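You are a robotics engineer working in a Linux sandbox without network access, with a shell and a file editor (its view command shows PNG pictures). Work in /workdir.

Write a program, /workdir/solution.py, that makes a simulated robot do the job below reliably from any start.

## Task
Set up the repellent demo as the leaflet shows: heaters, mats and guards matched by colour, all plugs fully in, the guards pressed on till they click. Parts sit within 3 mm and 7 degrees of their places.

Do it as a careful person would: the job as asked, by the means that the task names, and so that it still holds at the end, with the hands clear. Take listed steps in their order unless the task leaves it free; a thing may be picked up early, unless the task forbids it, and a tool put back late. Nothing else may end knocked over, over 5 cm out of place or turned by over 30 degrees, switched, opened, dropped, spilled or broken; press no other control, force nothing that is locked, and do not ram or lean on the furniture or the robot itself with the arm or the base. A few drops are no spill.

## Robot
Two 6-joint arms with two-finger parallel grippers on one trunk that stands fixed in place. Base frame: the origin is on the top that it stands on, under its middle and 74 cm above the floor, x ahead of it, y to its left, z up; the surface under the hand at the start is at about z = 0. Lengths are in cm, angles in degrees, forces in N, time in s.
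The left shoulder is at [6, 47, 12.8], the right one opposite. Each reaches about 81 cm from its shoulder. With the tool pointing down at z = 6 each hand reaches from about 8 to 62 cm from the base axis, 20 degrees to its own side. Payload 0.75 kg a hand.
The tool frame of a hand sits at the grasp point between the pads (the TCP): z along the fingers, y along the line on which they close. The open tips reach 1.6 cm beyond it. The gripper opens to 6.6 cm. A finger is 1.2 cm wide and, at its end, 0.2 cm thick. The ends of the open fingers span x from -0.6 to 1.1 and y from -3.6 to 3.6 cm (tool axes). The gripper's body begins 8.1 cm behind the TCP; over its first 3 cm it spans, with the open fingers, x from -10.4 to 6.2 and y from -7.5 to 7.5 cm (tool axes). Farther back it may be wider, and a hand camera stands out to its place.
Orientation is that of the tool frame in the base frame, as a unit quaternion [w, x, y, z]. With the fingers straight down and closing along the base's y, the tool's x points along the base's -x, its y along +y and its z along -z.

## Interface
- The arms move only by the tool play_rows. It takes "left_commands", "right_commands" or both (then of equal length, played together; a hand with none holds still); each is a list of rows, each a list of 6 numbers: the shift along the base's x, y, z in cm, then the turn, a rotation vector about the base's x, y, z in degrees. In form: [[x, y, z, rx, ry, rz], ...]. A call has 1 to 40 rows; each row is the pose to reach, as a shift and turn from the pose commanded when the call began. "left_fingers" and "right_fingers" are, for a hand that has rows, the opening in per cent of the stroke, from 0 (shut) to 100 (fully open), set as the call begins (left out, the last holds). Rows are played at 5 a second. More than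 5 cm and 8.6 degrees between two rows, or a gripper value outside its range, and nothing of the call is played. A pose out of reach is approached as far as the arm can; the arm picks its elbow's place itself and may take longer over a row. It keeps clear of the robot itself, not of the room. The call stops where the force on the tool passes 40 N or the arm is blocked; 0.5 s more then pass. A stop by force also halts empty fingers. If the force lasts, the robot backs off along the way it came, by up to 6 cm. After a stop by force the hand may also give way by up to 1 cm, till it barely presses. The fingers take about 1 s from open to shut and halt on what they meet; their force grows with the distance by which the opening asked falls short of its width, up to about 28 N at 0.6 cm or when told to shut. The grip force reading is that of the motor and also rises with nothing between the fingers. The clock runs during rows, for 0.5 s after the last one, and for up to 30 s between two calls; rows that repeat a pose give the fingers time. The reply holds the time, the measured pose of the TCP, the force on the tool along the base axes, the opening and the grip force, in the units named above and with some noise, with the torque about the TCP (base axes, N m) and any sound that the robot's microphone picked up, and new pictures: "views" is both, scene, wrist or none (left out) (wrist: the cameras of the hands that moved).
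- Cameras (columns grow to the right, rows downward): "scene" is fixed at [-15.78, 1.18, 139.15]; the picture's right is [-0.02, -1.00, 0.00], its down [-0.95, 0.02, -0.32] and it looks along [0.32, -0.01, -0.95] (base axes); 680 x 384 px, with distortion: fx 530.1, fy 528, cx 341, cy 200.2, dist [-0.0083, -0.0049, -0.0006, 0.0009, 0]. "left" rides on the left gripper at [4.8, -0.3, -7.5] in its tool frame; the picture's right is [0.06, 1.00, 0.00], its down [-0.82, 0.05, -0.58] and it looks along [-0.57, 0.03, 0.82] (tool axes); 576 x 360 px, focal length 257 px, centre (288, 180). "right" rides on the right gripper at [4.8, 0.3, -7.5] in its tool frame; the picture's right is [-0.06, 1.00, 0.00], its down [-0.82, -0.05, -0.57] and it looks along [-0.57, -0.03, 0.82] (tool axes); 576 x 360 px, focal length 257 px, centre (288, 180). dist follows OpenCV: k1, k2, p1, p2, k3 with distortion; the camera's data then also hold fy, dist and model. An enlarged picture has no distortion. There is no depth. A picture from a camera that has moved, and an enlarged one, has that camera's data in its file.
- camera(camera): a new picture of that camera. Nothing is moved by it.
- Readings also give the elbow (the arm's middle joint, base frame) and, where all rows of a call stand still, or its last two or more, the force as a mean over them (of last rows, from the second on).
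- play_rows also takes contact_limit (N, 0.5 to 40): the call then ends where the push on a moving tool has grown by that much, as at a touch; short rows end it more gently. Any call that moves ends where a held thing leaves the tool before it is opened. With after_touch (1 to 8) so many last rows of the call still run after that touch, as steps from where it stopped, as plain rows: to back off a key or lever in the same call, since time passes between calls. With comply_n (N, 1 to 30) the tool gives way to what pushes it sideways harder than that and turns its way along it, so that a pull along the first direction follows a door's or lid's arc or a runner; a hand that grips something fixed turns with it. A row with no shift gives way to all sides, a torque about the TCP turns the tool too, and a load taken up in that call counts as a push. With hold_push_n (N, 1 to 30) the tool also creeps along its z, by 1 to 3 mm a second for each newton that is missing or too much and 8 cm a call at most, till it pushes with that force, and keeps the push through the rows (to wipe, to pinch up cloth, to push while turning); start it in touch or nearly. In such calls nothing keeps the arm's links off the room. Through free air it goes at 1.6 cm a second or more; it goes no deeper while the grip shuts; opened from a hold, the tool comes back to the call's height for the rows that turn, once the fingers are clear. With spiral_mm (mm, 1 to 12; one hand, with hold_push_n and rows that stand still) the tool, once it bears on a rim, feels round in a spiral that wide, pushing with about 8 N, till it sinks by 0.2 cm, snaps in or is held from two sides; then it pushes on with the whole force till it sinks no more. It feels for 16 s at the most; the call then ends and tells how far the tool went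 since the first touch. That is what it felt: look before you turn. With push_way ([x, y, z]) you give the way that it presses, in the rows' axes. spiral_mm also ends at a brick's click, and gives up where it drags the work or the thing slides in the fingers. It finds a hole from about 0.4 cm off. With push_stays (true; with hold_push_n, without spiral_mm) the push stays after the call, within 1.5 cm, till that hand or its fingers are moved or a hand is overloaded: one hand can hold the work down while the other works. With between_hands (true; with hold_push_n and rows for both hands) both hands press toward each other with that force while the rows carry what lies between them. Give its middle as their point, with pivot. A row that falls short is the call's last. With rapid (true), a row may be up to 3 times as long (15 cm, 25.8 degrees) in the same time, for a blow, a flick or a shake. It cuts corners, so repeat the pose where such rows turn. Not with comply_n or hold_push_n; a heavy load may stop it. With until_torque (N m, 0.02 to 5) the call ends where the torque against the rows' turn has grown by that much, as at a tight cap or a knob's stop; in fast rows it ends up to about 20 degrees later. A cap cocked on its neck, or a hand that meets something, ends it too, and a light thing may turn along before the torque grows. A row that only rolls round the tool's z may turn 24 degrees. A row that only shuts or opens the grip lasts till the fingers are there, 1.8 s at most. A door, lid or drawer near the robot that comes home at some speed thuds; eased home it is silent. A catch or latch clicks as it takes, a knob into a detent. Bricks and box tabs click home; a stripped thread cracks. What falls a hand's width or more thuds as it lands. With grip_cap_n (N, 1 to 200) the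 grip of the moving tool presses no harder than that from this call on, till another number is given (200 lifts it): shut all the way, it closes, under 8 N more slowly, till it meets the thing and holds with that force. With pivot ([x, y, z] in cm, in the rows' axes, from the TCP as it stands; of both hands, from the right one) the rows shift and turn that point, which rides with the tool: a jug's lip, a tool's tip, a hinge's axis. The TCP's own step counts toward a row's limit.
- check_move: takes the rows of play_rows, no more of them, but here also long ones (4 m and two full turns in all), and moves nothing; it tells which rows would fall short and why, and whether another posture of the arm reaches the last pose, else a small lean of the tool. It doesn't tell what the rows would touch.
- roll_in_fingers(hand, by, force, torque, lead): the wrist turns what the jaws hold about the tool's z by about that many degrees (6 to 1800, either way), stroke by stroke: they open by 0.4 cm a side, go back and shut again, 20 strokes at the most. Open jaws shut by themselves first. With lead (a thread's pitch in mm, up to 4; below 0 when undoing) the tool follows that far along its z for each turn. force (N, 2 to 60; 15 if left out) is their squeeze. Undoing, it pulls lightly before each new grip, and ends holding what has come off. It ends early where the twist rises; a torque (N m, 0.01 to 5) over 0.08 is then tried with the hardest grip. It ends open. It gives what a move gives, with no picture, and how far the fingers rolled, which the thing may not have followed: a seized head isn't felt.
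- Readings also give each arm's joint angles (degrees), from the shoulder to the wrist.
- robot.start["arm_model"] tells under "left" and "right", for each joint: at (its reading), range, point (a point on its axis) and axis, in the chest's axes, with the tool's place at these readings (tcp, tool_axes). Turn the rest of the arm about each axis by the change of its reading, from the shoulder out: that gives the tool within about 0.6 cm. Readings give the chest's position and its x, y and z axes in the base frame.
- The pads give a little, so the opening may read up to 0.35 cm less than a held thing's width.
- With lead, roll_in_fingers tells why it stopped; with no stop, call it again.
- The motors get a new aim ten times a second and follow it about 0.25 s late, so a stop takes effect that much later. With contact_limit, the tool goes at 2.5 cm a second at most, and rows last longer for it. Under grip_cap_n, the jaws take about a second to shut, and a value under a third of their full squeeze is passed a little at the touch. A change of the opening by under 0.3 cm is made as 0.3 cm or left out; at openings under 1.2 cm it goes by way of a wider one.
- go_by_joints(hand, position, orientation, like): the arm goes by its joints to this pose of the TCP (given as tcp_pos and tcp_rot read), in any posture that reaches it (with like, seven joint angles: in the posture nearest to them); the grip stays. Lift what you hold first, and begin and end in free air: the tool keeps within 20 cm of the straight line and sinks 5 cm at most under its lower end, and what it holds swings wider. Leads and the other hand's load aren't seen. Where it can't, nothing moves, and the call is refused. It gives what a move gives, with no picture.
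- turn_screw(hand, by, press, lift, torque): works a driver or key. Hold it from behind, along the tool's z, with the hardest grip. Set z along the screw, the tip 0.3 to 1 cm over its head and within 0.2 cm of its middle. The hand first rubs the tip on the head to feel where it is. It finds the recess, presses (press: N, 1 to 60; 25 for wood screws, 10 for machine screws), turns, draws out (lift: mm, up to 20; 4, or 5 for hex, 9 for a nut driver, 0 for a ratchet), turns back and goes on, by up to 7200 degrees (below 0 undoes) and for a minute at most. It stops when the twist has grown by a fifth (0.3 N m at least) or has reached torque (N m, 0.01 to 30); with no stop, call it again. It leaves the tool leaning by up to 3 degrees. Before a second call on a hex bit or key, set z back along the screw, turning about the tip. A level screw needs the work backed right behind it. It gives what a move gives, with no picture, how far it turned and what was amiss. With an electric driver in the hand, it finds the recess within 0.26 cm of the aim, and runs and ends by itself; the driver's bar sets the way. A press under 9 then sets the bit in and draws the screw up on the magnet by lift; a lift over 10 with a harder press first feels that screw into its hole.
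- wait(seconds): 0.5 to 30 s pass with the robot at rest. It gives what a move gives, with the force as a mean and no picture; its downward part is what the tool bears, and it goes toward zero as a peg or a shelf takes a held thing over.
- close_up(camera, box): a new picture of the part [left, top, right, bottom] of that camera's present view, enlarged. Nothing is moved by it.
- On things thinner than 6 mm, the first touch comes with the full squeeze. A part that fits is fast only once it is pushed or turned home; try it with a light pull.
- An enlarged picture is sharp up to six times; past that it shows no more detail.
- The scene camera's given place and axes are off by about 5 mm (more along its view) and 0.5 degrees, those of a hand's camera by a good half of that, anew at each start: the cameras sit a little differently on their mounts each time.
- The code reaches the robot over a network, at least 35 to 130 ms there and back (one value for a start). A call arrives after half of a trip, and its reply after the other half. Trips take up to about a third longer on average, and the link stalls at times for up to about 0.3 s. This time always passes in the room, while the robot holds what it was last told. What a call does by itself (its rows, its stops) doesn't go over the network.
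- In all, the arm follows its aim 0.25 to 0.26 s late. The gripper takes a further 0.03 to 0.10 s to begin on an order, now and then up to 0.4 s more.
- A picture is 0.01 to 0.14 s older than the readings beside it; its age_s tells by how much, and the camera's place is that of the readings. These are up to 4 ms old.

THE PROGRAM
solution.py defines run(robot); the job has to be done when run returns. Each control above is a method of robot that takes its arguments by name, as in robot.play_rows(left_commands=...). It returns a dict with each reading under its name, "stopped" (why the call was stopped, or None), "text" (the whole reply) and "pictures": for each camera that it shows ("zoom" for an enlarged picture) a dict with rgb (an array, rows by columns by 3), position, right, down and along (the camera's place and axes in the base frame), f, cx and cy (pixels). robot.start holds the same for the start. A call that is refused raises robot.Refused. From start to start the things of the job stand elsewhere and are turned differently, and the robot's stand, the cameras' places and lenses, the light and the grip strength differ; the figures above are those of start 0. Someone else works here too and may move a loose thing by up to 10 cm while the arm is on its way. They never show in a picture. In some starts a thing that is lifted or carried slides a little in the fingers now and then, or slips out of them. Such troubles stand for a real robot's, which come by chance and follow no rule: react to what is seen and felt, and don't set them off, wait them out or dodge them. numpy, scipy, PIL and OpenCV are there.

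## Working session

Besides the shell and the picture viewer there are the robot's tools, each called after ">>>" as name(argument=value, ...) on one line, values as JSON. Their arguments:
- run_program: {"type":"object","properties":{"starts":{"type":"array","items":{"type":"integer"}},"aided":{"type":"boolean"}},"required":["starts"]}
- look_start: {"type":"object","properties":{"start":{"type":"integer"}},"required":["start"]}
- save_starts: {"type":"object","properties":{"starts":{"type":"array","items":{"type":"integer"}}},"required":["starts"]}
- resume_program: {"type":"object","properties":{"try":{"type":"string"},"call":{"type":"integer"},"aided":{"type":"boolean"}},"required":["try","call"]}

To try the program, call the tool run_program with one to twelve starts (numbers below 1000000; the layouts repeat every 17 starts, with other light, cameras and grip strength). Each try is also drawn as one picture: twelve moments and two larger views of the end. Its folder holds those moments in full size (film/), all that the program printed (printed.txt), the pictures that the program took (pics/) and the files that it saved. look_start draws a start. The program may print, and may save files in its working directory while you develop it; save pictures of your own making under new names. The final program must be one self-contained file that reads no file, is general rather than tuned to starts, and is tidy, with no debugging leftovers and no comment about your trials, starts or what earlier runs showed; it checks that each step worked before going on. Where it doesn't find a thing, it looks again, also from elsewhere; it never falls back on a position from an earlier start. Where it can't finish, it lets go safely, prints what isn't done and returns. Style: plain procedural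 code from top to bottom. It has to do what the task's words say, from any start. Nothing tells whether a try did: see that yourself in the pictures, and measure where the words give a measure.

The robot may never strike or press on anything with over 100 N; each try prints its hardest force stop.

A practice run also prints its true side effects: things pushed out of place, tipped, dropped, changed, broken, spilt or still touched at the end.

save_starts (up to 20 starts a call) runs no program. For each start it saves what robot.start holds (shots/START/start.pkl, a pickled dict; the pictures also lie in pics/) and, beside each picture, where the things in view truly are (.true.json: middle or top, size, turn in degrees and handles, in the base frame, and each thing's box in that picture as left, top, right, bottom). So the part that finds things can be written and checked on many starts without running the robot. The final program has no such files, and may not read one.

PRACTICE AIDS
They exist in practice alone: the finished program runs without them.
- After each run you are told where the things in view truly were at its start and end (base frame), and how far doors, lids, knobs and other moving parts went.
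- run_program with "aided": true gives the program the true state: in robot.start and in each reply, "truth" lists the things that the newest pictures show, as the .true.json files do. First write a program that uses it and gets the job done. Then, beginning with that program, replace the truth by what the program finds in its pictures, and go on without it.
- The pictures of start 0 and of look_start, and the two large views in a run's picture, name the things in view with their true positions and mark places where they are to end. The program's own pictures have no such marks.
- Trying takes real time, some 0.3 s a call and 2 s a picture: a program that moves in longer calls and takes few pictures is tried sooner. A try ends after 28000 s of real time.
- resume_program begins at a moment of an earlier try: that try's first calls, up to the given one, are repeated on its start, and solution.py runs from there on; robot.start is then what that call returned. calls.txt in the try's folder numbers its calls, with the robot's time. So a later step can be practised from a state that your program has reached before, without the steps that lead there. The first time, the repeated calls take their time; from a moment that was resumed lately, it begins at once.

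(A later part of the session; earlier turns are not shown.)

```bash
cd /workdir && cat src/33_room.py src/35_move.py src/40_look.py
```

```text
# ---------------------------------------------------------------- keeping clear

FINGER = np.vstack(
    [np.linspace((x, 0.12, 1.48, 0.13), (wide, 0.7, -1.2, 0.55), 7) for x, wide in ((-0.05, -0.8), (0.68, 1.0))]
    + [np.linspace((x * 0.55, 0.85, -1.9, 0.7), (x, 1.25, -4.9, 1.15), 4) for x in (-1.5, 1.9)]
    + [np.linspace((-1.5, 1.2, -6.6, 1.2), (1.6, 1.2, -6.6, 1.2), 3)])
PALM = np.vstack(
    [np.linspace((x, -6.4, -9.4, 1.4), (x, 6.4, -9.4, 1.4), 9) for x in (-1.4, 1.4)]
    + [np.linspace((0, y, -11.5, 3.2), (0, y, -20, 3.2), 4) for y in (-1, 1)]
    + [np.linspace((x, -1.2, z, 1.5), (x, 1.2, z, 1.5), 2)
       for x, z in ((4.9, -8.6), (4.2, -10.5), (-4.5, -13), (-7.3, -12.2), (-9.4, -11), (-10, -12.7), (-7.8, -13.6))])


def hand_balls(opening):
    """Balls (x, y, z, radius) that fill the gripper, in the tool's frame."""
    finger = FINGER + [0, opening / 2, 0, 0]
    return np.vstack([finger, finger * [1, -1, 1, 1], PALM])


def placed(T, balls):
    return np.column_stack([apply(T, balls[:, :3]), balls[:, 3]])


def thing_balls(name):
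    """Balls along the edges of a thing, in its own frame."""
    model = MODELS[name]
    edges = np.column_stack([model["point"], model["radius"]])[model["owner"] >= 0]
    return edges[::1 + len(edges) // 70]


def arm_balls(hand, joints):
    """Balls along the upper arm and the forearm."""
    shoulder, links = ARMS[hand]["shoulder"], ARMS[hand]["links"]
    waist, lean, bend = np.radians(joints[:3])
    out = np.array([np.cos(waist), np.sin(waist), 0])
    elbow = shoulder + links[1] * (np.sin(lean) * out + np.cos(lean) * Z)
    wrist = elbow + links[2] * (np.sin(lean + bend) * out + np.cos(lean + bend) * Z)
    return np.vstack([np.linspace([*shoulder, 5.5], [*elbow, 5.5], 6), np.linspace([*elbow, 4.5], [*wrist, 4], 7)[1:]])


def boxes_of(models, balls=()):
    """Posed models and balls as one table of rounded boxes."""
    boxes = [(shift(*-b["middle"]) @ inv(T), b["half"] - b["radius"], b["radius"]) for model, T in models for b in model["boxes"]]
    boxes += [(shift(-x, -y, -z), np.zeros(3), radius) for x, y, z, radius in balls]
    into, half, radius = (np.array(column) for column in zip(*boxes))
    return {"turn": into[:, :3, :3].reshape(-1, 3).T, "shift": into[:, :3, 3].ravel(), "half": half.ravel(), "radius": radius}


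def surroundings(hand, skip=(), alone=False):
    """All that the hand has to keep clear of; alone, the other arm is left out."""
    models = [(ROOM, np.eye(4))] + [(MODELS[name], T) for name, T in STATE["things"].items() if name not in skip]
    other = HANDS[hand == "left"]
    balls = np.vstack([arm_balls(other, ARMS[other]["joints"])[2:], placed(tool_pose(other), np.array([[-1, 0, -9, 11]]))])
    return boxes_of(models, [] if alone else balls + [0, 0, 0, 2])


def clearances(balls, room, table=0.0):
    """How far each ball is from the table and from the nearest box."""
    beyond = np.maximum(np.abs(balls[:, :3] @ room["turn"] + room["shift"]) - room["half"], 0) ** 2
    nearest = (np.sqrt(beyond[:, 0::3] + beyond[:, 1::3] + beyond[:, 2::3]) - room["radius"]).min(1)
    return np.minimum(nearest, balls[:, 2] - table) - balls[:, 3]


def arm_clearance(hand, joints, balls, room):
    """The least room that is left round the forearm and the given balls of the tool."""
    links = arm_balls(hand, joints)
    tool = placed(true_pose(hand, joints), balls)
    own = np.linalg.norm(tool[:, None, :3] - links[:5, :3], axis=2) - tool[:, 3:] - links[:5, 3]
    return min(clearances(np.vstack([tool, links[6:]]), room).min(), own.min(), 3 * (own[:, 0].min() - 5.2))


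def moving_balls(hand):
    """The gripper as it is now, with what it holds."""
    arm = ARMS[hand]
    balls = hand_balls(arm["opening"])
    return np.vstack([balls, placed(arm["grip"], thing_balls(arm["load"]))]) if arm["load"] else balls


def lifted(hand, joints, height):
    """Joint angles with the tool so much higher, drawn in where it would be out of reach."""
    T = raised(true_pose(hand, joints), height)
    if leeway(hand, T) > 0:
        return joints_for(hand, T)
    drawn_in = joints - [0, 1.1 * height, 0, 0, 0, 0]
    return drawn_in if spare(drawn_in) > -5 else joints


def route(hand, goal, margin=3.0):
    """Joint angles to pass through on a free way to the goal, or None."""
    start, end = ARMS[hand]["joints"], joints_for(hand, goal)
    room, balls = surroundings(hand), moving_balls(hand)
    ends = [(true_pose(hand, q), arm_clearance(hand, q, balls, room)) for q in (start, end)]

    def free(a, b):
        for q in np.linspace(a, b, 2 + int(np.abs((b - a) * [1, 1, 1, 0.4, 0.5, 0.3]).max() / 1.5))[1:]:
            T = true_pose(hand, q)
            need = min([margin] + [left - 0.15 + 0.2 * np.linalg.norm(T[:3, 3] - end_pose[:3, 3]) for end_pose, left in ends])
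            if arm_clearance(hand, q, balls, room) < need:
                return False
        return True

    ups = {h: lifted(hand, start, h) if h else start for h in (0, 4, 9, 15, 22)}
    downs = {h: lifted(hand, end, h) if h else end for h in ups}
    ups = {h: q for h, q in ups.items() if free(start, q)}
    downs = {h: q for h, q in downs.items() if free(q, end)}
    pairs = sorted(itertools.product(ups, downs), key=sum)
    for up, down in pairs:
        if free(ups[up], downs[down]):
            return [ups[up], downs[down], end]
    for (up, down), lean, bend in itertools.product(pairs[::-3], (-10, -25, 15), (80, 105)):
        between = np.r_[(start[0] + end[0]) / 2, lean, bend, (start[3:] + end[3:]) / 2]
        if free(ups[up], between) and free(between, downs[down]):
            return [ups[up], between, downs[down], end]
    return None

# ---------------------------------------------------------------- moving

# The upward force, in N, from which the tool is taken to bear on something, and the hardest that it presses.
TOUCH, HARDEST = 10, 35


class Trouble(Exception):
    """A step did not go as planned."""


def play(hand, poses, opening=None, **options):
    """Command the tool through a list of poses, given as the motors would read them."""
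    arm = ARMS[hand]
    if opening is not None:
        options[hand + "_fingers"] = float(np.clip(100 * opening / 6.6, 0, 100))
    options[hand + "_commands"] = [row_between(arm["aim"], T).tolist() for T in poses]
    reply = STATE["robot"].play_rows(**options)
    arm["drag"] = arm["drag"] + inverse(hand, poses[-1]) - aimed(hand)
    note(reply)
    if "out of reach" in reply["text"]:
        reply["stopped"] = "out of reach"
    arm["aim"] = arm["read"] if reply["stopped"] or "hold_push_n" in options else poses[-1]
    return reply


def aimed(hand):
    return inverse(hand, ARMS[hand]["aim"])


def rest(hand):
    """In free air, the arm is commanded to where it is, but for the lag of its joints in their friction."""
    arm = ARMS[hand]
    arm["aim"] = forward(hand, arm["joints"] + arm["drag"])


def follow(hand, path, pace=1.0, **options):
    """Go through a list of joint angles in free air, in rows that are short enough."""
    here, rows, lead = aimed(hand), [], ARMS[hand]["drag"]
    for before, joints in zip([ARMS[hand]["joints"]] + path, path):
        lead = np.clip(lead + joints - before, -STICTION, STICTION)
        goal = joints + lead
        poses = [forward(hand, q) for q in np.linspace(here, goal, 7)]
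        length, twist = 6 * np.max([gap(a, b) for a, b in zip(poses, poses[1:])], axis=0)
        count = int(max(length / 3.2, twist / 6.5, np.abs(goal - here).max() / 9) / pace) + 1
        rows += [forward(hand, q) for q in np.linspace(here, goal, count + 1)[1:]]
        here = goal
    for first in range(0, len(rows), 40):
        reply = play(hand, rows[first:first + 40], **options)
        if reply["stopped"]:
            raise Trouble(f"the {hand} arm was stopped: {reply['stopped']}")
    ARMS[hand]["drag"] = lead
    rest(hand)
    return reply


def travel(hand, goal, pace=1.0, **options):
    """Take the tool to a pose, round whatever is in the way."""
    way = route(hand, goal) or route(hand, goal, 1.5)
    if way is None:
        raise Trouble(f"the {hand} arm has no free way")
    return follow(hand, way, pace, **options)


def park(hand):
    """Take the arm out of the way, unless it is there."""
    joints = np.array([35 if hand == "left" else -35, -25, 105, 0, 90, 0])
    if np.abs(ARMS[hand]["joints"] - joints).max() > 4:
        travel(hand, true_pose(hand, joints))


def glide(hand, goal, pace=0.5, **options):
    """Take the tool to a pose in a straight line."""
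    start = tool_pose(hand)
    row = row_between(start, goal)
    count = int(max(np.linalg.norm(row[:3]) / 1.5, np.linalg.norm(row[3:]) / 5)) + 1
    return follow(hand, [joints_for(hand, moved(start, row * k / count)) for k in range(1, count + 1)], pace, **options)


def nudge(hand, row, point, lead=0.0, **options):
    """Add a small shift and turn of a point of the tool to the command, and a share of the joints' friction."""
    arm = ARMS[hand]
    goal = moved(tool_pose(hand) @ shift(*point), row) @ shift(*-np.array(point))
    step = joints_for(hand, goal) - arm["joints"]
    step += lead * np.clip(np.abs(step) / (0.5 * STICTION), 0, 1) * (np.sign(step) * STICTION - arm["drag"])
    start = aimed(hand)
    count = 1 + int(max(np.array(gap(arm["aim"], forward(hand, start + step))) / [0.7, 2]))
    reply = play(hand, [forward(hand, q) for q in np.linspace(start, start + step, count + 1)[1:]], **options)
    if reply["stopped"]:
        raise Trouble(f"the {hand} arm was stopped: {reply['stopped']}")
    return reply


def miss_at(hand, goal, point):
    """How far a point of the tool, and the tool's turn, are from where the goal has them."""
    return row_between(tool_pose(hand) @ shift(*point), goal @ shift(*point))


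def set_fingers(hand, opening, **options):
    return play(hand, [ARMS[hand]["aim"]] * 3, opening, **options)


def settle(hand, goal, point, within=0.08, steps=7):
    """Bring a point of the tool to where the goal has it, by small steps against the joints' friction."""
    for _ in range(steps):
        miss = miss_at(hand, goal, point)
        there = np.linalg.norm(miss[:3]) < within and np.linalg.norm(miss[3:]) < 12 * within
        if there or (miss[2] < 0 and ARMS[hand]["force"][2] > TOUCH):
            break
        nudge(hand, miss * [0.7, 0.7, 0.7, 0.5, 0.5, 0.5], point, 0.4)


def give(hand, point, force):
    """How far the joints' commands have to go on for a point of the tool to press with this much more force."""
    joints = ARMS[hand]["joints"]
    arms = [apply(forward(hand, joints + step), point) - apply(forward(hand, joints), point) for step in 0.1 * np.eye(6)]
    return np.degrees(np.degrees(10 * np.array(arms)) / 100 @ force / STIFFNESS)


def bear(hand, point, force):
    """Change the command toward where a point of the tool, held by what it touches, presses down with this force."""
    lacking = np.clip(ARMS[hand]["force"] - force * Z, -8, 8) * [0.5, 0.5, 0.85]
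    return play(hand, [forward(hand, aimed(hand) + share * give(hand, point, lacking)) for share in (0.5, 1)])


# ---------------------------------------------------------------- looking

def hand_view(hand, picture):
    """A hand camera's picture as a view from where that camera truly is."""
    arm = ARMS[hand]
    tool = tool_pose(hand)
    on_tool = inv(arm["read"]) @ camera_pose(picture)
    view = make_view(picture, tool @ arm["mount"] @ on_tool)
    mask_fingers(view, tool, arm["opening"])
    view["tool"] = tool
    return view


def frame_box(view, points, margin):
    """The part of a full view that holds these points, in the view's own proportions and enlarged six times at most."""
    size = np.array(view["blind"].shape[::-1])
    pixels = np.clip(project(view, points), 0, size)
    share = np.clip(((np.ptp(pixels, axis=0) + 2 * margin) / size).max(), 1 / 6, 1)
    corner = np.clip((pixels.max(0) + pixels.min(0) - share * size) / 2, 0, (1 - share) * size)
    return [int(round(value)) for value in (*corner, *(corner + share * size))]


def look(camera, points=None, margin=10):
    """A new view from the scene camera or a hand's camera: all of it, or enlarged on the given points."""
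    robot = STATE["robot"]
    if camera != "scene":
        note(robot.wait(seconds=0.5))
    if points is None:
        picture = robot.camera(camera=camera)["pictures"][camera]
    else:
        picture = robot.close_up(camera=camera, box=frame_box(expected_view(camera), points, margin))["pictures"]["zoom"]
    view = make_view(picture, STATE["scene"]["pose"]) if camera == "scene" else hand_view(camera, picture)
    view["robot"] = robot_balls(camera)
    return view


def robot_balls(camera):
    """Balls that cover the robot as this camera sees it."""
    balls = [np.linspace((0, 0, 3, 6), (-1, 0, 12, 3), 3)]
    for hand, arm in ARMS.items():
        balls += [arm_balls(hand, arm["joints"])[:6 if hand == camera else None], [[*arm["shoulder"][:2], 3, 11]]]
        balls += [placed(tool_pose(hand), np.array([[0, 3, -1.5, 3.5], [0, -3, -1.5, 3.5], [-2, 0, -11, 9], [0, 0, -19, 5]]))] * (hand != camera)
    return np.vstack(balls)


def expected_view(camera):
    """A camera's geometry as it stands now, without taking a picture."""
    return STATE["scene"] if camera == "scene" else view_from(camera, tool_pose(camera))


def view_from(hand, T):
    """The geometry of a hand's camera with the tool at this pose."""
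    return {**ARMS[hand]["lens"], "pose": T @ ARMS[hand]["eye"]}


def viewpoints(hand, target, distance, leans, rolls=(0,)):
    """Reachable and free poses of the tool from which its camera sees a point beyond the fingers, the nearest first."""
    room, balls, found = surroundings(hand), moving_balls(hand), []
    for lean, yaw, roll in itertools.product(leans, range(0, 360, 24), rolls):
        camera = shift(*target) @ turn(Z, yaw) @ turn(X, 180 - lean) @ shift(z=-distance) @ turn(Z, roll) @ turn(X, -14)
        T = camera @ inv(ARMS[hand]["eye"])
        if leeway(hand, T) > 3 and arm_clearance(hand, joints_for(hand, T), balls, room) > 2.5:
            found.append(T)
    return sorted(found, key=lambda T: np.linalg.norm(joints_for(hand, T) - ARMS[hand]["joints"]))


def calibrate_mount(hand, picture):
    """Find how the hand's camera truly sits, from the open fingers in its picture."""
    arm = ARMS[hand]
    on_tool = inv(arm["read"]) @ camera_pose(picture)
    view = make_view(picture, on_tool)
    fingers = finger_outline(arm["opening"])
    starts = [slide(fingers, shift(z=depth), view, 20) for depth in (-0.35, 0, 0.35)]
    found = max((fit(fingers, T, [view], (0.3, 0.3, 0.3, 0.2, 0.2, 0.2), prior=np.eye(4)) for T in starts), key=lambda r: r["share"])
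    if found["share"] > arm.get("mount_share", 0):
        mask_fingers(view, found["pose"], arm["opening"])
        arm.update(mount=inv(found["pose"]), mount_share=found["share"], eye=inv(found["pose"]) @ on_tool,
                   lens={key: view[key] for key in ("focal", "centre", "blind")})


def place_board(view, guess, rough=False, others=()):
    """The board's pose in a view; from a rough guess it is also sought along its length."""
    if not rough:
        found = fit(BOARD, guess, [view], (0.5, 0.5, 0.5, 1, 1, 1), (10, 5, 3), others)
        if found["share"] > 0.8:
            return found
    found = fit(BOARD, slide(BOARD, guess, view, 40, others), [view], (3, 3, 3, 5, 5, 5), (24, 12, 6, 3), others)
    for _ in range(2):
        if found["share"] < 0.88:
            tries = [fit(BOARD, found["pose"] @ shift(x), [view], (1, 1, 1, 3, 3, 3), (8, 6, 3), others)
                     for x in (-3, -2, -1.3, -0.6, 0, 0.6, 1.3, 2, 3)]
            found = max([found] + tries, key=lambda r: r["share"])
    return found


def search_board(view):
    """Find the board anywhere on the table by its green field, white strip and coloured labels."""
    spots = [(x, y, BOARD_TOP, 3) for x in np.linspace(-16.8, 16.8, 9) for y in (5, -3.4, -7)]
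    spots += [(x, y, STRIP_TOP, 4) for x in np.linspace(-14, 14, 8) for y in (-1.4, 1.4)]
    spots += [(SOCKETS[name] + x, -5.3, BOARD_TOP, k) for k, name in enumerate(SCENTS) for x in (-2, -1, 0, 1, 2)]
    spots = np.array(spots)
    maps = [cv2.blur(cv2.dilate(m, np.ones((3, 3))), (5, 5)) for m in view["maps"][:5]]
    grid = np.array(list(itertools.product(np.arange(15, 55, 1.0), np.arange(-35, 35, 1.0), [0])))
    best = []
    for yaw in range(-140, -39, 4):
        pixels = project(view, grid[:, None] + apply(turn(Z, yaw), spots[:, :3]))
        score = sum(sample(maps[k], pixels[:, spots[:, 3] == k]).sum(1) for k in range(5))
        best.append((score.max(), shift(*grid[score.argmax()]) @ turn(Z, yaw)))
    best.sort(key=lambda item: -item[0])
    return max((fit(BOARD, T, [view], (2, 2, 1, 1, 1, 5), (8, 5, 3)) for _, T in best[:3]), key=lambda r: r["count"])


def calibrate_arms(sightings, guess):
    """From the hand cameras' poses relative to the board: the board's place and each arm's standing joint errors."""
    spread = np.r_[1.0, 1.0, 0.7, np.tile([0.8, 0.6, 0.8, 3, 3, 3, 0.15, 0.1, 0.25], 2)]

    def misses(x):
        board = shift(x[0], x[1]) @ guess @ turn(Z, x[2])
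        for k, hand in enumerate(HANDS):
            ARMS[hand]["bias"] = x[3 + 9 * k:12 + 9 * k]
        rows = [row_between(true_pose(hand, joints), board @ seen @ inv(ARMS[hand]["eye"])) for hand, joints, seen in sightings]
        return np.r_[(np.array(rows) / [0.07, 0.07, 0.07, 0.2, 0.2, 0.2]).ravel(), x / spread]

    x = least_squares(misses, np.zeros(21), loss="soft_l1", diff_step=None, x_scale=spread).x
    STATE["things"]["board"] = shift(x[0], x[1]) @ guess @ turn(Z, x[2])
    return np.abs(misses(x)[:-21]).reshape(-1, 6).max(1)


def calibrate():
    """Find the board, and learn from it how the arms and the scene camera truly stand."""
    robot, things = STATE["robot"], STATE["things"]
    things["unseen"] = np.eye(4)
    for hand in HANDS:
        calibrate_mount(hand, robot.start["pictures"][hand])
        park(hand)
    picture = robot.camera(camera="scene")["pictures"]["scene"]
    STATE["scene"] = make_view(picture, camera_pose(picture))
    guess = level(search_board(STATE["scene"])["pose"], 0)
    sightings = []
    for hand, side in zip(HANDS, (-1, 1)):
        choices = [T for x, distance in ((5, 24), (8, 29), (3, 31))
                   for T in viewpoints(hand, apply(guess, (side * x, -1, 3)), distance, (10, 30, 45))]
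        visited, mine = [ARMS[hand]["joints"]], []
        while choices and len(mine) < 6 and len(visited) < 12:
            novelty = [min(np.linalg.norm((joints_for(hand, T) - q) * [1, 1, 1, 1, 1, 0.5]) for q in visited) for T in choices]
            travel(hand, choices.pop(np.argmax(novelty)))
            note(robot.wait(seconds=0.5))
            visited.append(ARMS[hand]["joints"])
            picture = robot.camera(camera=hand)["pictures"][hand]
            calibrate_mount(hand, picture)
            view = hand_view(hand, picture)
            found = place_board(view, guess, rough=True)
            if found["share"] > 0.75:
                mine.append((ARMS[hand]["joints"], inv(found["pose"]) @ view["pose"]))
                calibrate_arms(sightings + [(hand, *m) for m in mine], guess)
        sightings += [(hand, *m) for m in mine]
        park(hand)
    calibrate_arms(sightings, guess)
    view = look("scene", apply(things["board"], BOARD["point"]), 15)
    found = place_board(view, things["board"], rough=True)
    found = fit(BOARD, found["pose"], [view], (0.3, 0.3, 0.3, 0.1, 0.1, 0.1), (6, 3), prior=things["board"])
    STATE["scene"]["pose"] = things["board"] @ inv(found["pose"]) @ view["pose"]


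def look_from(hand, choices, points=None, margin=10):
    """Go to the first of the poses that there is a way to, and take a view of the points."""
    for T in choices[:6]:
        way = route(hand, T)
        if way:
            follow(hand, way)
            return [look(hand, points, margin)]
    return []


def well_seen(hand, T, points):
    """Which of the points the hand's camera would see from this pose of the tool, near enough and from above."""
    view = view_from(hand, T)
    eye = view["pose"][:3, 3]
    hidden = np.any([shadowed(b, points, eye, 0) for b in ROOM["boxes"]], 0)
    return in_sight(view, project(view, points), 15) & (np.linalg.norm(points - eye, axis=1) < min(62, 1.6 * eye[2])) & ~hidden


def overview():
    """Views of the whole table, from both hands and from the scene camera."""
    table = np.array(list(itertools.product(range(0, 61, 4), range(-64, 65, 4), [2])), float)
    wanted, views = np.ones(len(table)), []
    for hand, side in zip(HANDS, (1, -1)):
        aims = np.array(list(itertools.product((15, 30, 45), (0, 20 * side, 40 * side)))) + RANDOM.uniform(-5, 5, (9, 2))
        choices = [T for x, y in aims for T in viewpoints(hand, (x, y, 0), 45, (10, 30))]
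        sees = np.array([well_seen(hand, T, table) for T in choices], float) * np.where(side * table[:, 1] > -8, 1, 0.2)
        for _ in range(5):
            order = np.argsort(-sees @ wanted)
            views += look_from(hand, [choices[k] for k in order])
            wanted[well_seen(hand, tool_pose(hand), table)] *= 0.25
        park(hand)
    for x, y in itertools.product((15, 45), (44, 0, -44)):
        views.append(look("scene", [(x + a, y + b, 0) for a in (-16, 16) for b in (-23, 23)], 2))
    return views
```

```bash
cd /workdir && cat src/45_find.py src/50_plan.py
```

```text
# ---------------------------------------------------------------- finding the things

FURNITURE = ("leaflet", "plug holder", "mat holder")
FLIPS = (np.eye(4), turn(Z, 180), turn(X, 180), turn(Y, 180))
DIRECTIONS = np.array([d for d in itertools.product((-1, 0, 1), repeat=3) if any(d)], float)


def corners(b, grow=0.0):
    return b["middle"] + np.array(list(itertools.product((-1, 1), repeat=3))) * (b["half"] + grow)


def outer_points(name):
    return np.vstack([corners(b) for b in MODELS[name]["boxes"]])


def skin(b):
    """Points on the faces of a box, and the area vector that each stands for."""
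    half = b["half"] - 0.1 * b["radius"]
    counts = np.ceil((4 + 0.3 * half.max()) * half / half.max()).astype(int)
    points, areas = [], []
    for k, s in itertools.product(range(3), (-1, 1)):
        steps = [[s] if j == k else (np.arange(counts[j]) + 0.5) / counts[j] * 2 - 1 for j in range(3)]
        face = np.array(list(itertools.product(*steps))) * half + b["middle"]
        points += list(face)
        areas += [s * np.eye(3)[k] * 4 * half.prod() / half[k] / len(face)] * len(face)
    return np.array(points), np.array(areas)


def paint(mask, view, points):
    """Fill the outline of some points, unless they reach behind the camera."""
    if apply(inv(view["pose"]), points)[:, 2].min() > 1:
        cv2.fillConvexPoly(mask, cv2.convexHull(np.clip(project(view, points), -9000, 9000).astype(np.int32)), 1)


def evidence(view, name):
    """Where the view shows the thing's colour, with all left out that the robot and known things account for."""
    colour = MODELS[name]["boxes"][0]["colour"]
    hidden = view["blind"].copy()
    for other, T in STATE["things"].items():
        for b in MODELS[other]["boxes"] if other != name else ():
            if b["colour"] == colour or other in ("leaflet", "card"):
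                paint(hidden, view, apply(T, corners(b, 1.5 if other == "leaflet" else 0.3)))
        for p in MODELS[other]["patches"] if other == "board" else ():
            if p["colour"] == colour:
                paint(hidden, view, apply(T, corners({"middle": p["middle"], "half": np.r_[p["half"], 0]}, 0.3)))
    for x, y, z, radius in view["robot"]:
        paint(hidden, view, np.array([x, y, z]) + radius * unit(DIRECTIONS))
    own = view["maps"][COLOURS.index(colour)]
    if colour not in TINTS:
        plain = (1 - view["maps"][:len(TINTS)].max(0)) * (1 - hidden)
        light = cv2.medianBlur(view["light"], 3)
        light = light / np.percentile(np.r_[light[(plain > 0.9) & (light > 0.6)][::7], 1], 50 if name != "leaflet" else 30)
        ramp = ([1.12, 1.24], [0, 1]) if colour == "white" else ([0.2, 0.3, 0.62, 0.72], [0, 1, 1, 0])
        own = cv2.medianBlur((plain * np.interp(light, *ramp)).astype(np.float32), 3 if colour == "white" else 5)
    own = cv2.morphologyEx(own, cv2.MORPH_CLOSE, np.ones((21, 21) if name == "leaflet" else (7, 7)))
    own = cv2.GaussianBlur(own * (1 - hidden), (0, 0), 0.7)
    return {**view, "own": own, "blind": hidden, "sums": cv2.integral(own)}


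def overlap(name, poses, views):
    """For each pose of the thing: how well its outline and the colour's blotch cover one another, from 0 to 1."""
    body = MODELS[name]["boxes"][0]
    points, areas = skin(body)
    both, either, looks = np.zeros((3, len(poses)))
    for view in views:
        size = np.array(view["own"].shape[::-1])
        local = inv(view["pose"]) @ poses
        middle = local[:, :3, :3] @ body["middle"] + local[:, :3, 3]
        beyond = np.abs(middle[:, :2] + middle[:, 2:] * (view["centre"] - size / 2) / view["focal"]) - middle[:, 2:] * size / 2 / view["focal"]
        index = np.flatnonzero((middle[:, 2] > 5) & (beyond.max(1) < 1.5 * body["half"].max()))
        at = points @ local[index, :3, :3].transpose(0, 2, 1) + local[index, None, :3, 3]
        depth = np.maximum(at[..., 2], 1)
        pixels = at[..., :2] / depth[..., None] * view["focal"] + view["centre"] + 0.5
        weight = np.maximum(-(areas @ local[index, :3, :3].transpose(0, 2, 1) * at).sum(2), 0) / depth ** 3 * view["focal"].prod()
        seen = weight * in_sight(view, pixels, 0)
        u, v = np.clip(pixels, 0, size - 1).astype(int).transpose(2, 0, 1)
        around = middle[index, None] + (np.linalg.norm(body["half"]) + 0.7) * unit(DIRECTIONS)
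        around = np.clip(around[..., :2] / np.maximum(around[..., 2:], 1) * view["focal"] + view["centre"], 0, size).astype(int)
        (u0, v0), (u1, v1) = around.min(1).T, around.max(1).T
        blotch = view["sums"][v1, u1] - view["sums"][v0, u1] - view["sums"][v1, u0] + view["sums"][v0, u0]
        common = np.minimum((seen * view["own"][v, u]).sum(1), blotch)
        share = seen.sum(1) / weight.sum(1)
        trust = share * (middle[index, 2] / view["focal"][0]) ** 1.5
        both[index] += trust * common
        either[index] += trust * (seen.sum(1) + blotch - common)
        looks[index] += share
    return both / (either + 1e-9) * looks / (looks + 0.7)


def blotches(name, views):
    """Places on the table where the views show about as much of the thing's colour as it has."""
    body = MODELS[name]["boxes"][0]
    sides = np.sort(2 * body["half"])
    spots = []
    for view in views:
        _, _, stats, centres = cv2.connectedComponentsWithStats((view["own"] > 0.5).astype(np.uint8))
        places = on_level(view, centres[1:], sides[1] / 2)
        area = stats[1:, 4] * (apply(inv(view["pose"]), places)[:, 2] / view["focal"][0]) ** 2
        spots += list(places[(area > 0.15 * sides[0] * sides[2]) & (area < 3 * sides[1] * sides[2])
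                             & (np.abs(places[:, :2] - [33, 0]) < [40, 72]).all(1)])
    apart = []
    for spot in spots:
        if all(np.linalg.norm(spot - other) > 1 + 0.1 * sides[2] for other in apart):
            apart.append(spot)
    return apart


def upended(ups, step=15):
    """All the ways to stand with one of the given own directions up."""
    tips = [turn(unit(np.cross(up, Z)) if angle(up, Z) < 179 else X, angle(up, Z)) for up in np.array(ups, float)]
    return [turn(Z, yaw) @ tip for tip in tips for yaw in range(0, 360, step)]


def attitudes(name):
    """The own directions that can point up while the thing rests on the table."""
    points = outer_points(name)
    hull = ConvexHull(points)
    areas = np.linalg.norm(np.cross(*(points[hull.simplices[:, k]] - points[hull.simplices[:, 0]] for k in (1, 2))), axis=1)
    return np.unique(-hull.equations[areas > 0.3, :3].round(3) + 0.0, axis=0)


def resting(name, spots, turns):
    """Poses of a thing that touch the table, with its body's middle over one of the spots."""
    middle = MODELS[name]["boxes"][0]["middle"]
    turns = [R @ shift(*-middle) for R in turns]
    return [shift(x, y, -apply(R, outer_points(name))[:, 2].min()) @ R for R in turns for x, y, _ in spots]


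def climb(name, views, poses, count, axes=Z):
    """The best of the poses, each shifted and turned about the given base axes till it covers the colour best."""
    body = MODELS[name]["boxes"][0]
    poses = np.array(poses).reshape(-1, 4, 4)
    score = overlap(name, poses, views)
    best = np.argsort(-score)[:count]
    poses, score = poses[best] @ shift(*body["middle"]), score[best]
    for spread in np.geomspace(1, 0.15, 10):
        tries = np.repeat(poses[:, None], 30, 1)
        tries[..., :3, 3] += RANDOM.normal(0, spread * (0.5 + 0.08 * body["half"].max()), (len(poses), 30, 3))
        tries[..., :3, :3] = Rotation.from_rotvec(RANDOM.normal(0, 0.12 * spread, (30, 3)) * axes).as_matrix() @ tries[..., :3, :3]
        lowest = (tries[..., 2, :3] @ (corners(body) - body["middle"]).T).min(-1) + tries[..., 2, 3]
        tries[..., 2, 3] += np.clip(lowest, *(0, 0) if name in FURNITURE else (-0.4, 9)) - lowest
        scores = overlap(name, tries.reshape(-1, 4, 4) @ shift(*-body["middle"]), views).reshape(-1, 30)
        better = scores.max(1) > score
        poses[better], score = tries[better, scores[better].argmax(1)], np.maximum(score, scores.max(1))
    return [poses[k] @ shift(*-body["middle"]) for k in np.argsort(-score)]


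def occluders(name):
    """The known things that may hide a part of this one."""
    return [(MODELS[other], T) for other, T in STATE["things"].items() if other not in (name, "unseen")]


def lay(name, T, views, slack, reaches=(10, 5, 3)):
    """Fit a thing's edges to the views; gives the pose and the share of the edges that each view bears out."""
    model, others = MODELS[name], occluders(name)
    views = [view for view in views if len(visible_edges(model, T, view)["index"]) > 12]
    found = fit(model, T, views, slack, reaches, others)
    each = [fit(model, found["pose"], [view], (0.3, 0.3, 0.3, 1, 1, 1), (4, 3), others) for view in views]
    return found["pose"], joint_share(each)


def distinct(name, poses, distance, degrees):
    """The poses without those that nearly repeat an earlier one."""
    middle, kept = shift(*MODELS[name]["boxes"][0]["middle"]), []
    for T in poses:
        gaps = [gap(T @ middle @ flip, other @ middle) for other in kept for flip in FLIPS]
        if all(apart > distance or turned > degrees for apart, turned in gaps):
            kept.append(T)
    return kept


def seats(name):
    """Where the mat holder has a seat for this thing."""
    if "mat holder" not in STATE["things"]:
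        return []
    places = [shift(x, -2.8, 1.5) for x in (-5.5, 0, 5.5)] if name.endswith("mat") else [shift(0, 3.5, 0.4)] * (name == "card")
    return [STATE["things"]["mat holder"] @ flip @ place for flip in FLIPS[:2] for place in places]


def candidates(name, views):
    """The likeliest poses of a thing in views of the whole table, each with its merit, the best first."""
    shown = [evidence(view, name) for view in views]
    if name == "leaflet":
        poses = resting(name, list(itertools.product(range(45, 80, 4), range(-32, 33, 4), [0])),
                        [turn(Z, yaw) @ turn(X, -28) for yaw in range(-130, -49, 10)])
    else:
        poses = resting(name, blotches(name, shown), upended([Z] if name in FURNITURE else [X, Y, Z]))
    poses = distinct(name, climb(name, shown, poses, 20), 3, 180)[:3]
    seated = np.array(seats(name)).reshape(-1, 4, 4)
    if overlap(name, seated, shown).max(initial=0) > 0.2:
        poses = [seated[overlap(name, seated, shown).argmax()]]
    standing = name in FURNITURE or (name == "card" and len(poses) == 1 and poses[0][2, 2] > 0.98)
    laid = [lay(name, T, views, (1, 1, 0.02, 0.1, 0.1, 8) if standing else (0.5, 0.5, 0.5, 4, 4, 4)) for T in poses]
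    return sorted([(share * overlap(name, T[None], shown)[0] ** 0.5, T) for T, share in laid], key=lambda item: -item[0])


def worth(found):
    """How convincing a fit is."""
    return found["share"] * found["count"] / (found["count"] + 15)


def closest_pose(name, views, guess):
    """The pose, in any attitude near a guess, that close views bear out best, and its share of edges."""
    model, others = MODELS[name], occluders(name)
    middle = shift(*model["boxes"][0]["middle"])
    shown, spot = [evidence(view, name) for view in views], [(guess @ middle)[:3, 3]]
    poses, slack = [guess], (1, 1, 0.3, 1, 1, 12)
    if name != "card":
        slack = (1, 1, 1, 12, 12, 12)
        slanted = [up for up in itertools.product(range(-2, 3), range(3), range(-2, 3)) if np.abs(up).max() == 2]
        for ups, count, axes in (([X], 3, Z), ([Y], 3, Z), ([Z], 4, Z), (slanted, 14, 1)):
            poses += distinct(name, climb(name, shown, resting(name, spot, upended(ups)), 4 * count, axes), 1, 12)[:count]
        poses += [T @ middle @ FLIPS[2] @ inv(middle) for T in poses]
        lying = resting(name, spot, upended([up for up in attitudes(name) if up[0] > 0 or (up[0] == 0 and up[1] >= 0)], 20))
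        lying = [fit(model, slide(model, T, views[0], 36, others), views[:1], (1, 1, 1, 5, 5, 5), (10, 4), others) for T in lying]
        poses += [found["pose"] for found in sorted(lying, key=worth)[-8:]]
    results = []
    for view in views:
        fits = [fit(model, slide(model, T, view, 12, others), [view], slack, (12, 6, 3), others) for T in poses]
        for found in sorted(fits, key=worth)[-5:]:
            each = [fit(model, slide(model, found["pose"], other, 14, others), [other], (0.4, 0.4, 0.4, 2, 2, 2), (8, 5, 3), others)
                    for other in views]
            results.append((mean_pose([r["pose"] for r in each]), joint_share(each)))
    return max(results, key=lambda item: item[1])


def righted(name, T, views):
    """Of the poses that look alike, the one with a mat's or the card's top up and the card's print to the front."""
    middle = shift(*MODELS[name]["boxes"][0]["middle"])
    if name.endswith(("mat", "card")) and T[2, 2] < 0:
        T = T @ middle @ FLIPS[2] @ inv(middle)
    if name.endswith(("mat", "card")) and angle(T[:3, 2], Z) < 5:
        T = level(T @ middle, (T @ middle)[2, 3]) @ inv(middle)
    if name == "card":
        face, vote = apply(T, list(itertools.product(np.linspace(-6.5, 6.5, 20), [0], np.linspace(5, 11, 12)))), 0
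        for view in views:
            dark, bright = np.percentile(sample(view["light"], project(view, face)[None]), (30, 93))
            vote -= unit(apply(inv(T @ middle), view["pose"][:3, 3]))[1] ** 3 * np.clip(bright / dark - 1.9, -0.6, 0.6)
        T = T @ FLIPS[int(vote < 0)]
    return T


def mean_pose(poses):
    return poses[0] @ pose_of(np.mean([six_of(inv(poses[0]) @ T) for T in poses], 0))


def joint_share(fits):
    """The share of the visible edges that were found, over several fits."""
    return sum(r["count"] for r in fits) / (sum(r["count"] / (r["share"] + 1e-6) for r in fits) + 8)


def survey():
    """Find the rough poses of all things that are not in their places yet."""
    things = STATE["things"]
    for hand in HANDS:
        set_fingers(hand, 6.6)
        park(hand)
    things["unseen"] = np.eye(4)
    views = overview()
    groups = [FURNITURE[:1], FURNITURE[1:], ["card"], *([f"{scent} {kind}" for kind in ("heater", "guard", "mat")] for scent in SCENTS), ["cover"]]
    for name in set(things) - set(STATE["done"]) - {"board"}:
        del things[name]
    for group in groups:
        pending = [name for name in group if name not in STATE["done"]]
        while pending:
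            found = {name: candidates(name, views) for name in pending}
            name = max(pending, key=lambda name: found[name][0][0] if found[name] else 0)
            STATE["leads"][name] = [T for merit, T in found[name] if merit > 0.08]
            if found[name] and found[name][0][0] > (0.3 if name.endswith(("heater", "guard")) else 0.15):
                things[name] = found[name][0][1]
            pending.remove(name)


def inspect(name, guess):
    """Look at a thing closely from several sides; if it is there, gives the hand that looks at it."""
    body = MODELS[name]["boxes"][0]
    centre, radius = apply(guess, body["middle"]), np.linalg.norm(body["half"])
    hand = HANDS[int(centre[1] < 0)]
    park(HANDS[hand == "left"])
    set_fingers(hand, 6.6)
    choices = viewpoints(hand, centre, 22 + radius, (15, 35, 50), (-60, 0, 60))
    choices = [T for T in choices if len(visible_edges(MODELS[name], guess, view_from(hand, T), occluders(name))["index"])
               > 0.6 * len(visible_edges(MODELS[name], guess, view_from(hand, T))["index"])]
    choices.sort(key=lambda T: np.abs(unit((view_from(hand, T)["pose"][:3, 3] - centre) @ guess[:3, :3])).min() < 0.3)
    views, share = [], 0
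    while choices and len(views) < 4 and (len(views) < 2 or share < 0.72):
        views += look_from(hand, choices, centre + (radius + 4) * unit(DIRECTIONS), 0)
        sight = expected_view(hand)["pose"][:3, 3] - centre
        choices = [T for T in choices[1:] if angle(view_from(hand, T)["pose"][:3, 3] - centre, sight) > 38]
        if len(views) > 1 or (views and not choices):
            pose, share = closest_pose(name, views, guess)
            print("  inspect", name, [view["id"] for view in views], round(share, 2), pose[:3, 3], "tilt", round(angle(pose[:3, 2], Z)))  #DBG
            if share < 0.3:
                break
    if share > 0.58:
        STATE["things"][name] = righted(name, pose, views)
        return hand
    return None


def locate(name):
    """Make sure of a thing's pose: where it was last seen, or else wherever a new survey shows it."""
    things = STATE["things"]
    for again in (False, True, True):
        if again:
            survey()
        guesses = [things[name]] if name in things else []
        for guess in guesses + STATE["leads"].pop(name, [])[len(guesses):]:
            hand = inspect(name, guess)
            if hand:
                return hand
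    raise Trouble(f"the {name} was not found")

# ---------------------------------------------------------------- planning the grasps

# How far each kind of thing sinks from its first touch to its seat.
SINK = {"cover": BLADE, "heater": BLADE, "mat": 2.0, "guard": 0.8, "card": 1.7}
# How high over its seat each kind of thing is clear of what it is fitted to.
ABOVE = {**SINK, "guard": 2.5}
# Pinches: the thing's axis that the fingers close on, its width there, the point between them,
# how far the fingertips go past that point, and a price for the less handy ones.
PINCHES = {
    "cover": [(Y, 0.8, (0, 0, 1.25), 0.4, 0), (X, 2.6, (0, 0, 1.25), 0.4, 1), (X, 3.6, (0, 0, 0.15), 0.4, 4), (Y, 3.2, (0, 0, 0.15), 0.4, 4)],
    "heater": [(Y, 5.2, (0, 0, 2), 0.8, 0), (X, 4.4, (0, 0, 2), 0.8, 0.5), (Y, 5.2, (0, 0, 1.8), -0.6, 3), (X, 4.4, (0, 0, 1.8), -0.8, 3),
               (Z, 3.4, (0, 1.7, 1.7), 0, 4), (Z, 3.4, (0, -1.7, 1.7), 0, 4)],
    "mat": [(Y, 0.3, (0, 0, 3.2), 0.35, 0)],
    "guard": [(Y, 1.8, (0, 0, 1.9), 0.45, 0), (X, 3.6, (0, 0, 1.9), 0.4, 0), (Z, 2.9, (0, 0, 1.45), 0.4, 3)],
    "card": [(Y, 0.3, (0, 0, 11.3), 0.9, 0)],
}


def kind_of(name):
    return name.split()[-1]


def on_board(name):
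    """The thing's place in the board's frame."""
    kind = kind_of(name)
    if kind == "card":
        return shift(0, RAIL_Y, RAIL_TOP - SINK[kind])
    height = STRIP_TOP + (COLLAR_TOP - SINK[kind] if kind in ("mat", "guard") else 0)
    return shift(SOCKETS["spare" if kind == "cover" else name.split()[0]], 0, height)


def places(name):
    """The poses in which the thing is in its place."""
    return [STATE["things"]["board"] @ on_board(name) @ flip for flip in FLIPS[:1 if name == "card" else 2]]


def grasps(name):
    """The ways to hold a thing, each with the tool's pose in the thing's frame."""
    itself, found = boxes_of([(MODELS[name], np.eye(4))]), []
    for (axis, width, point, past, price), pitch, roll in itertools.product(PINCHES[kind_of(name)], range(0, 360, 5), (0, 180)):
        ahead = X if axis[2] else -Z
        G = shift(*point) @ turn(axis, pitch) @ frame(np.cross(axis, ahead), axis, ahead, np.zeros(3)) @ turn(Z, roll) @ shift(-0.3, 0, past - 1.6)
        opening = min(width + 1.8, 6.6)
        sweep = np.vstack([placed(G @ shift(z=-back), hand_balls(gape)) for back, gape in ((0, width + 0.3), (0, opening), (1.5, opening))])
        if clearances(sweep, itself, -np.inf).min() > 0.05 and (past > 0.2 or pitch % 15 == 0):
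            found.append({"pose": G, "width": width, "opening": opening, "price": price, "tilt": angle(G[:3, 2], -Z)})
    return found


def strain(hand, T, opening, room, rise):
    """A price for having the tool at this pose and for coming to it; infinite where that can't be done."""
    if T[2, 2] > -0.45:
        return np.inf
    slack, clear = np.inf, np.inf
    balls = hand_balls(opening)
    balls[2 * len(FINGER):, 3] += 0.3
    for pose in (T, T @ shift(z=-3.5), raised(T, rise)):
        joints = joints_for(hand, pose)
        slack = min(slack, spare(joints))
        clear = min(clear, arm_clearance(hand, joints, balls, room)) if slack > 2 else 0
        if clear < 0.1:
            return np.inf
    failures = sum((np.array(gap(T, failed)) < (3, 22)).all() for failed in STATE["failed"])
    return 0.4 / clear + 6 / slack + 2 * failures ** 2


def ways_to_take(name, pose, options, rooms):
    """For each (hand, grasp) that can take the thing from this pose or put it there: its price."""
    prices = {(hand, k): strain(hand, pose @ GRASPS[name][k]["pose"], GRASPS[name][k]["opening"], rooms[hand], 3.5) for hand, k in options}
    return {key: price for key, price in prices.items() if price < np.inf}


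def ways_to_fit(name, options, rooms):
    """For each (hand, grasp) that can fit the thing to its place: its price, and the thing's pose there."""
    rise = ABOVE[kind_of(name)] + 1.4
    found = {}
    for (hand, k), seat in itertools.product(options, places(name)):
        grasp = GRASPS[name][k]
        if grasp["tilt"] < 56:
            price = strain(hand, seat @ grasp["pose"], grasp["width"] + 1, rooms[hand], rise) + (grasp["tilt"] / 25) ** 2 + grasp["price"]
            if price < found.get((hand, k), [np.inf])[0]:
                found[hand, k] = price, seat
    return found


def stops(name):
    """Poses in which the thing may be set down on its way: on free parts of the table, or a mat in a free slot."""
    kind = kind_of(name)
    if kind == "mat":
        return [T for other in STEPS if kind_of(other) == "mat" and other not in STATE["done"] + [name] for T in places(other)]
    spots = np.array(list(itertools.product(range(12, 50, 4), range(-36, 37, 4), [9], [0])), float)
    room = surroundings("left", [name], alone=True)
    free = clearances(spots, {**room, "half": room["half"] + np.tile([0, 0, 9], len(room["radius"]))})
    chosen = []
    for spot in spots[np.argsort(np.abs(spots[:, 1]) / 12 - np.minimum(free, 8))]:
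        if free[(spots == spot).all(1)][0] > 5 and all(np.linalg.norm(spot - other) > 11 for other in chosen):
            chosen.append(spot)
    ups = {"heater": [X, -X, Y, -Y], "guard": [Z, Y, -Y], "cover": [(0, 0.78, 0.62), (0, -0.78, 0.62)], "card": []}[kind]
    return resting(name, [spot[:3] for spot in chosen[:7]], upended(ups, 30)) if ups else []


def plan(name):
    """The next move for a thing: a hand, a grasp, the pose to take it to, and whether that is its place."""
    things = STATE["things"]
    rooms = {hand: surroundings(hand, [name], alone=True) for hand in HANDS}
    options = [(hand, k) for hand in HANDS for k in range(len(GRASPS[name]))]
    takes = ways_to_take(name, things[name], options, rooms)
    fits = ways_to_fit(name, options, rooms)
    moves = [(takes[key] + fits[key][0], key, fits[key][1], True) for key in takes if key in fits]
    takes = {key: price + GRASPS[name][key[1]]["price"] for key, price in takes.items()}
    firsts, seconds = sorted(takes, key=takes.get), sorted(fits, key=lambda key: fits[key][0])
    for stop in stops(name) if takes else ():
        bar = min([move[0] for move in moves], default=np.inf) - 4
        puts = ways_to_take(name, stop, [key for key in firsts if takes[key] < bar - 2][::3], rooms)
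        if puts:
            key = min(puts, key=lambda key: puts[key] + takes[key])
            first = takes[key] + puts[key]
            onward = ways_to_take(name, stop, [key for key in seconds if first + fits[key][0] < bar][::3], rooms)
            rest = min([price + fits[key][0] for key, price in onward.items()], default=50 + abs(stop[1, 3]) + angle(stop[:3, 2], Z))
            moves.append((first + rest + 3, key, stop, False))
    if not moves:
        raise Trouble(f"there is no way to take the {name}")
    price, (hand, k), goal, final = min(moves, key=lambda move: move[0])
    STATE["price"] = price  #DBG
    return hand, GRASPS[name][k], goal, final


STEPS = ["cover", *(f"{scent} {kind}" for kind in ("heater", "mat", "guard") for scent in SCENTS), "card"]
GRASPS = {name: grasps(name) for name in STEPS}
```

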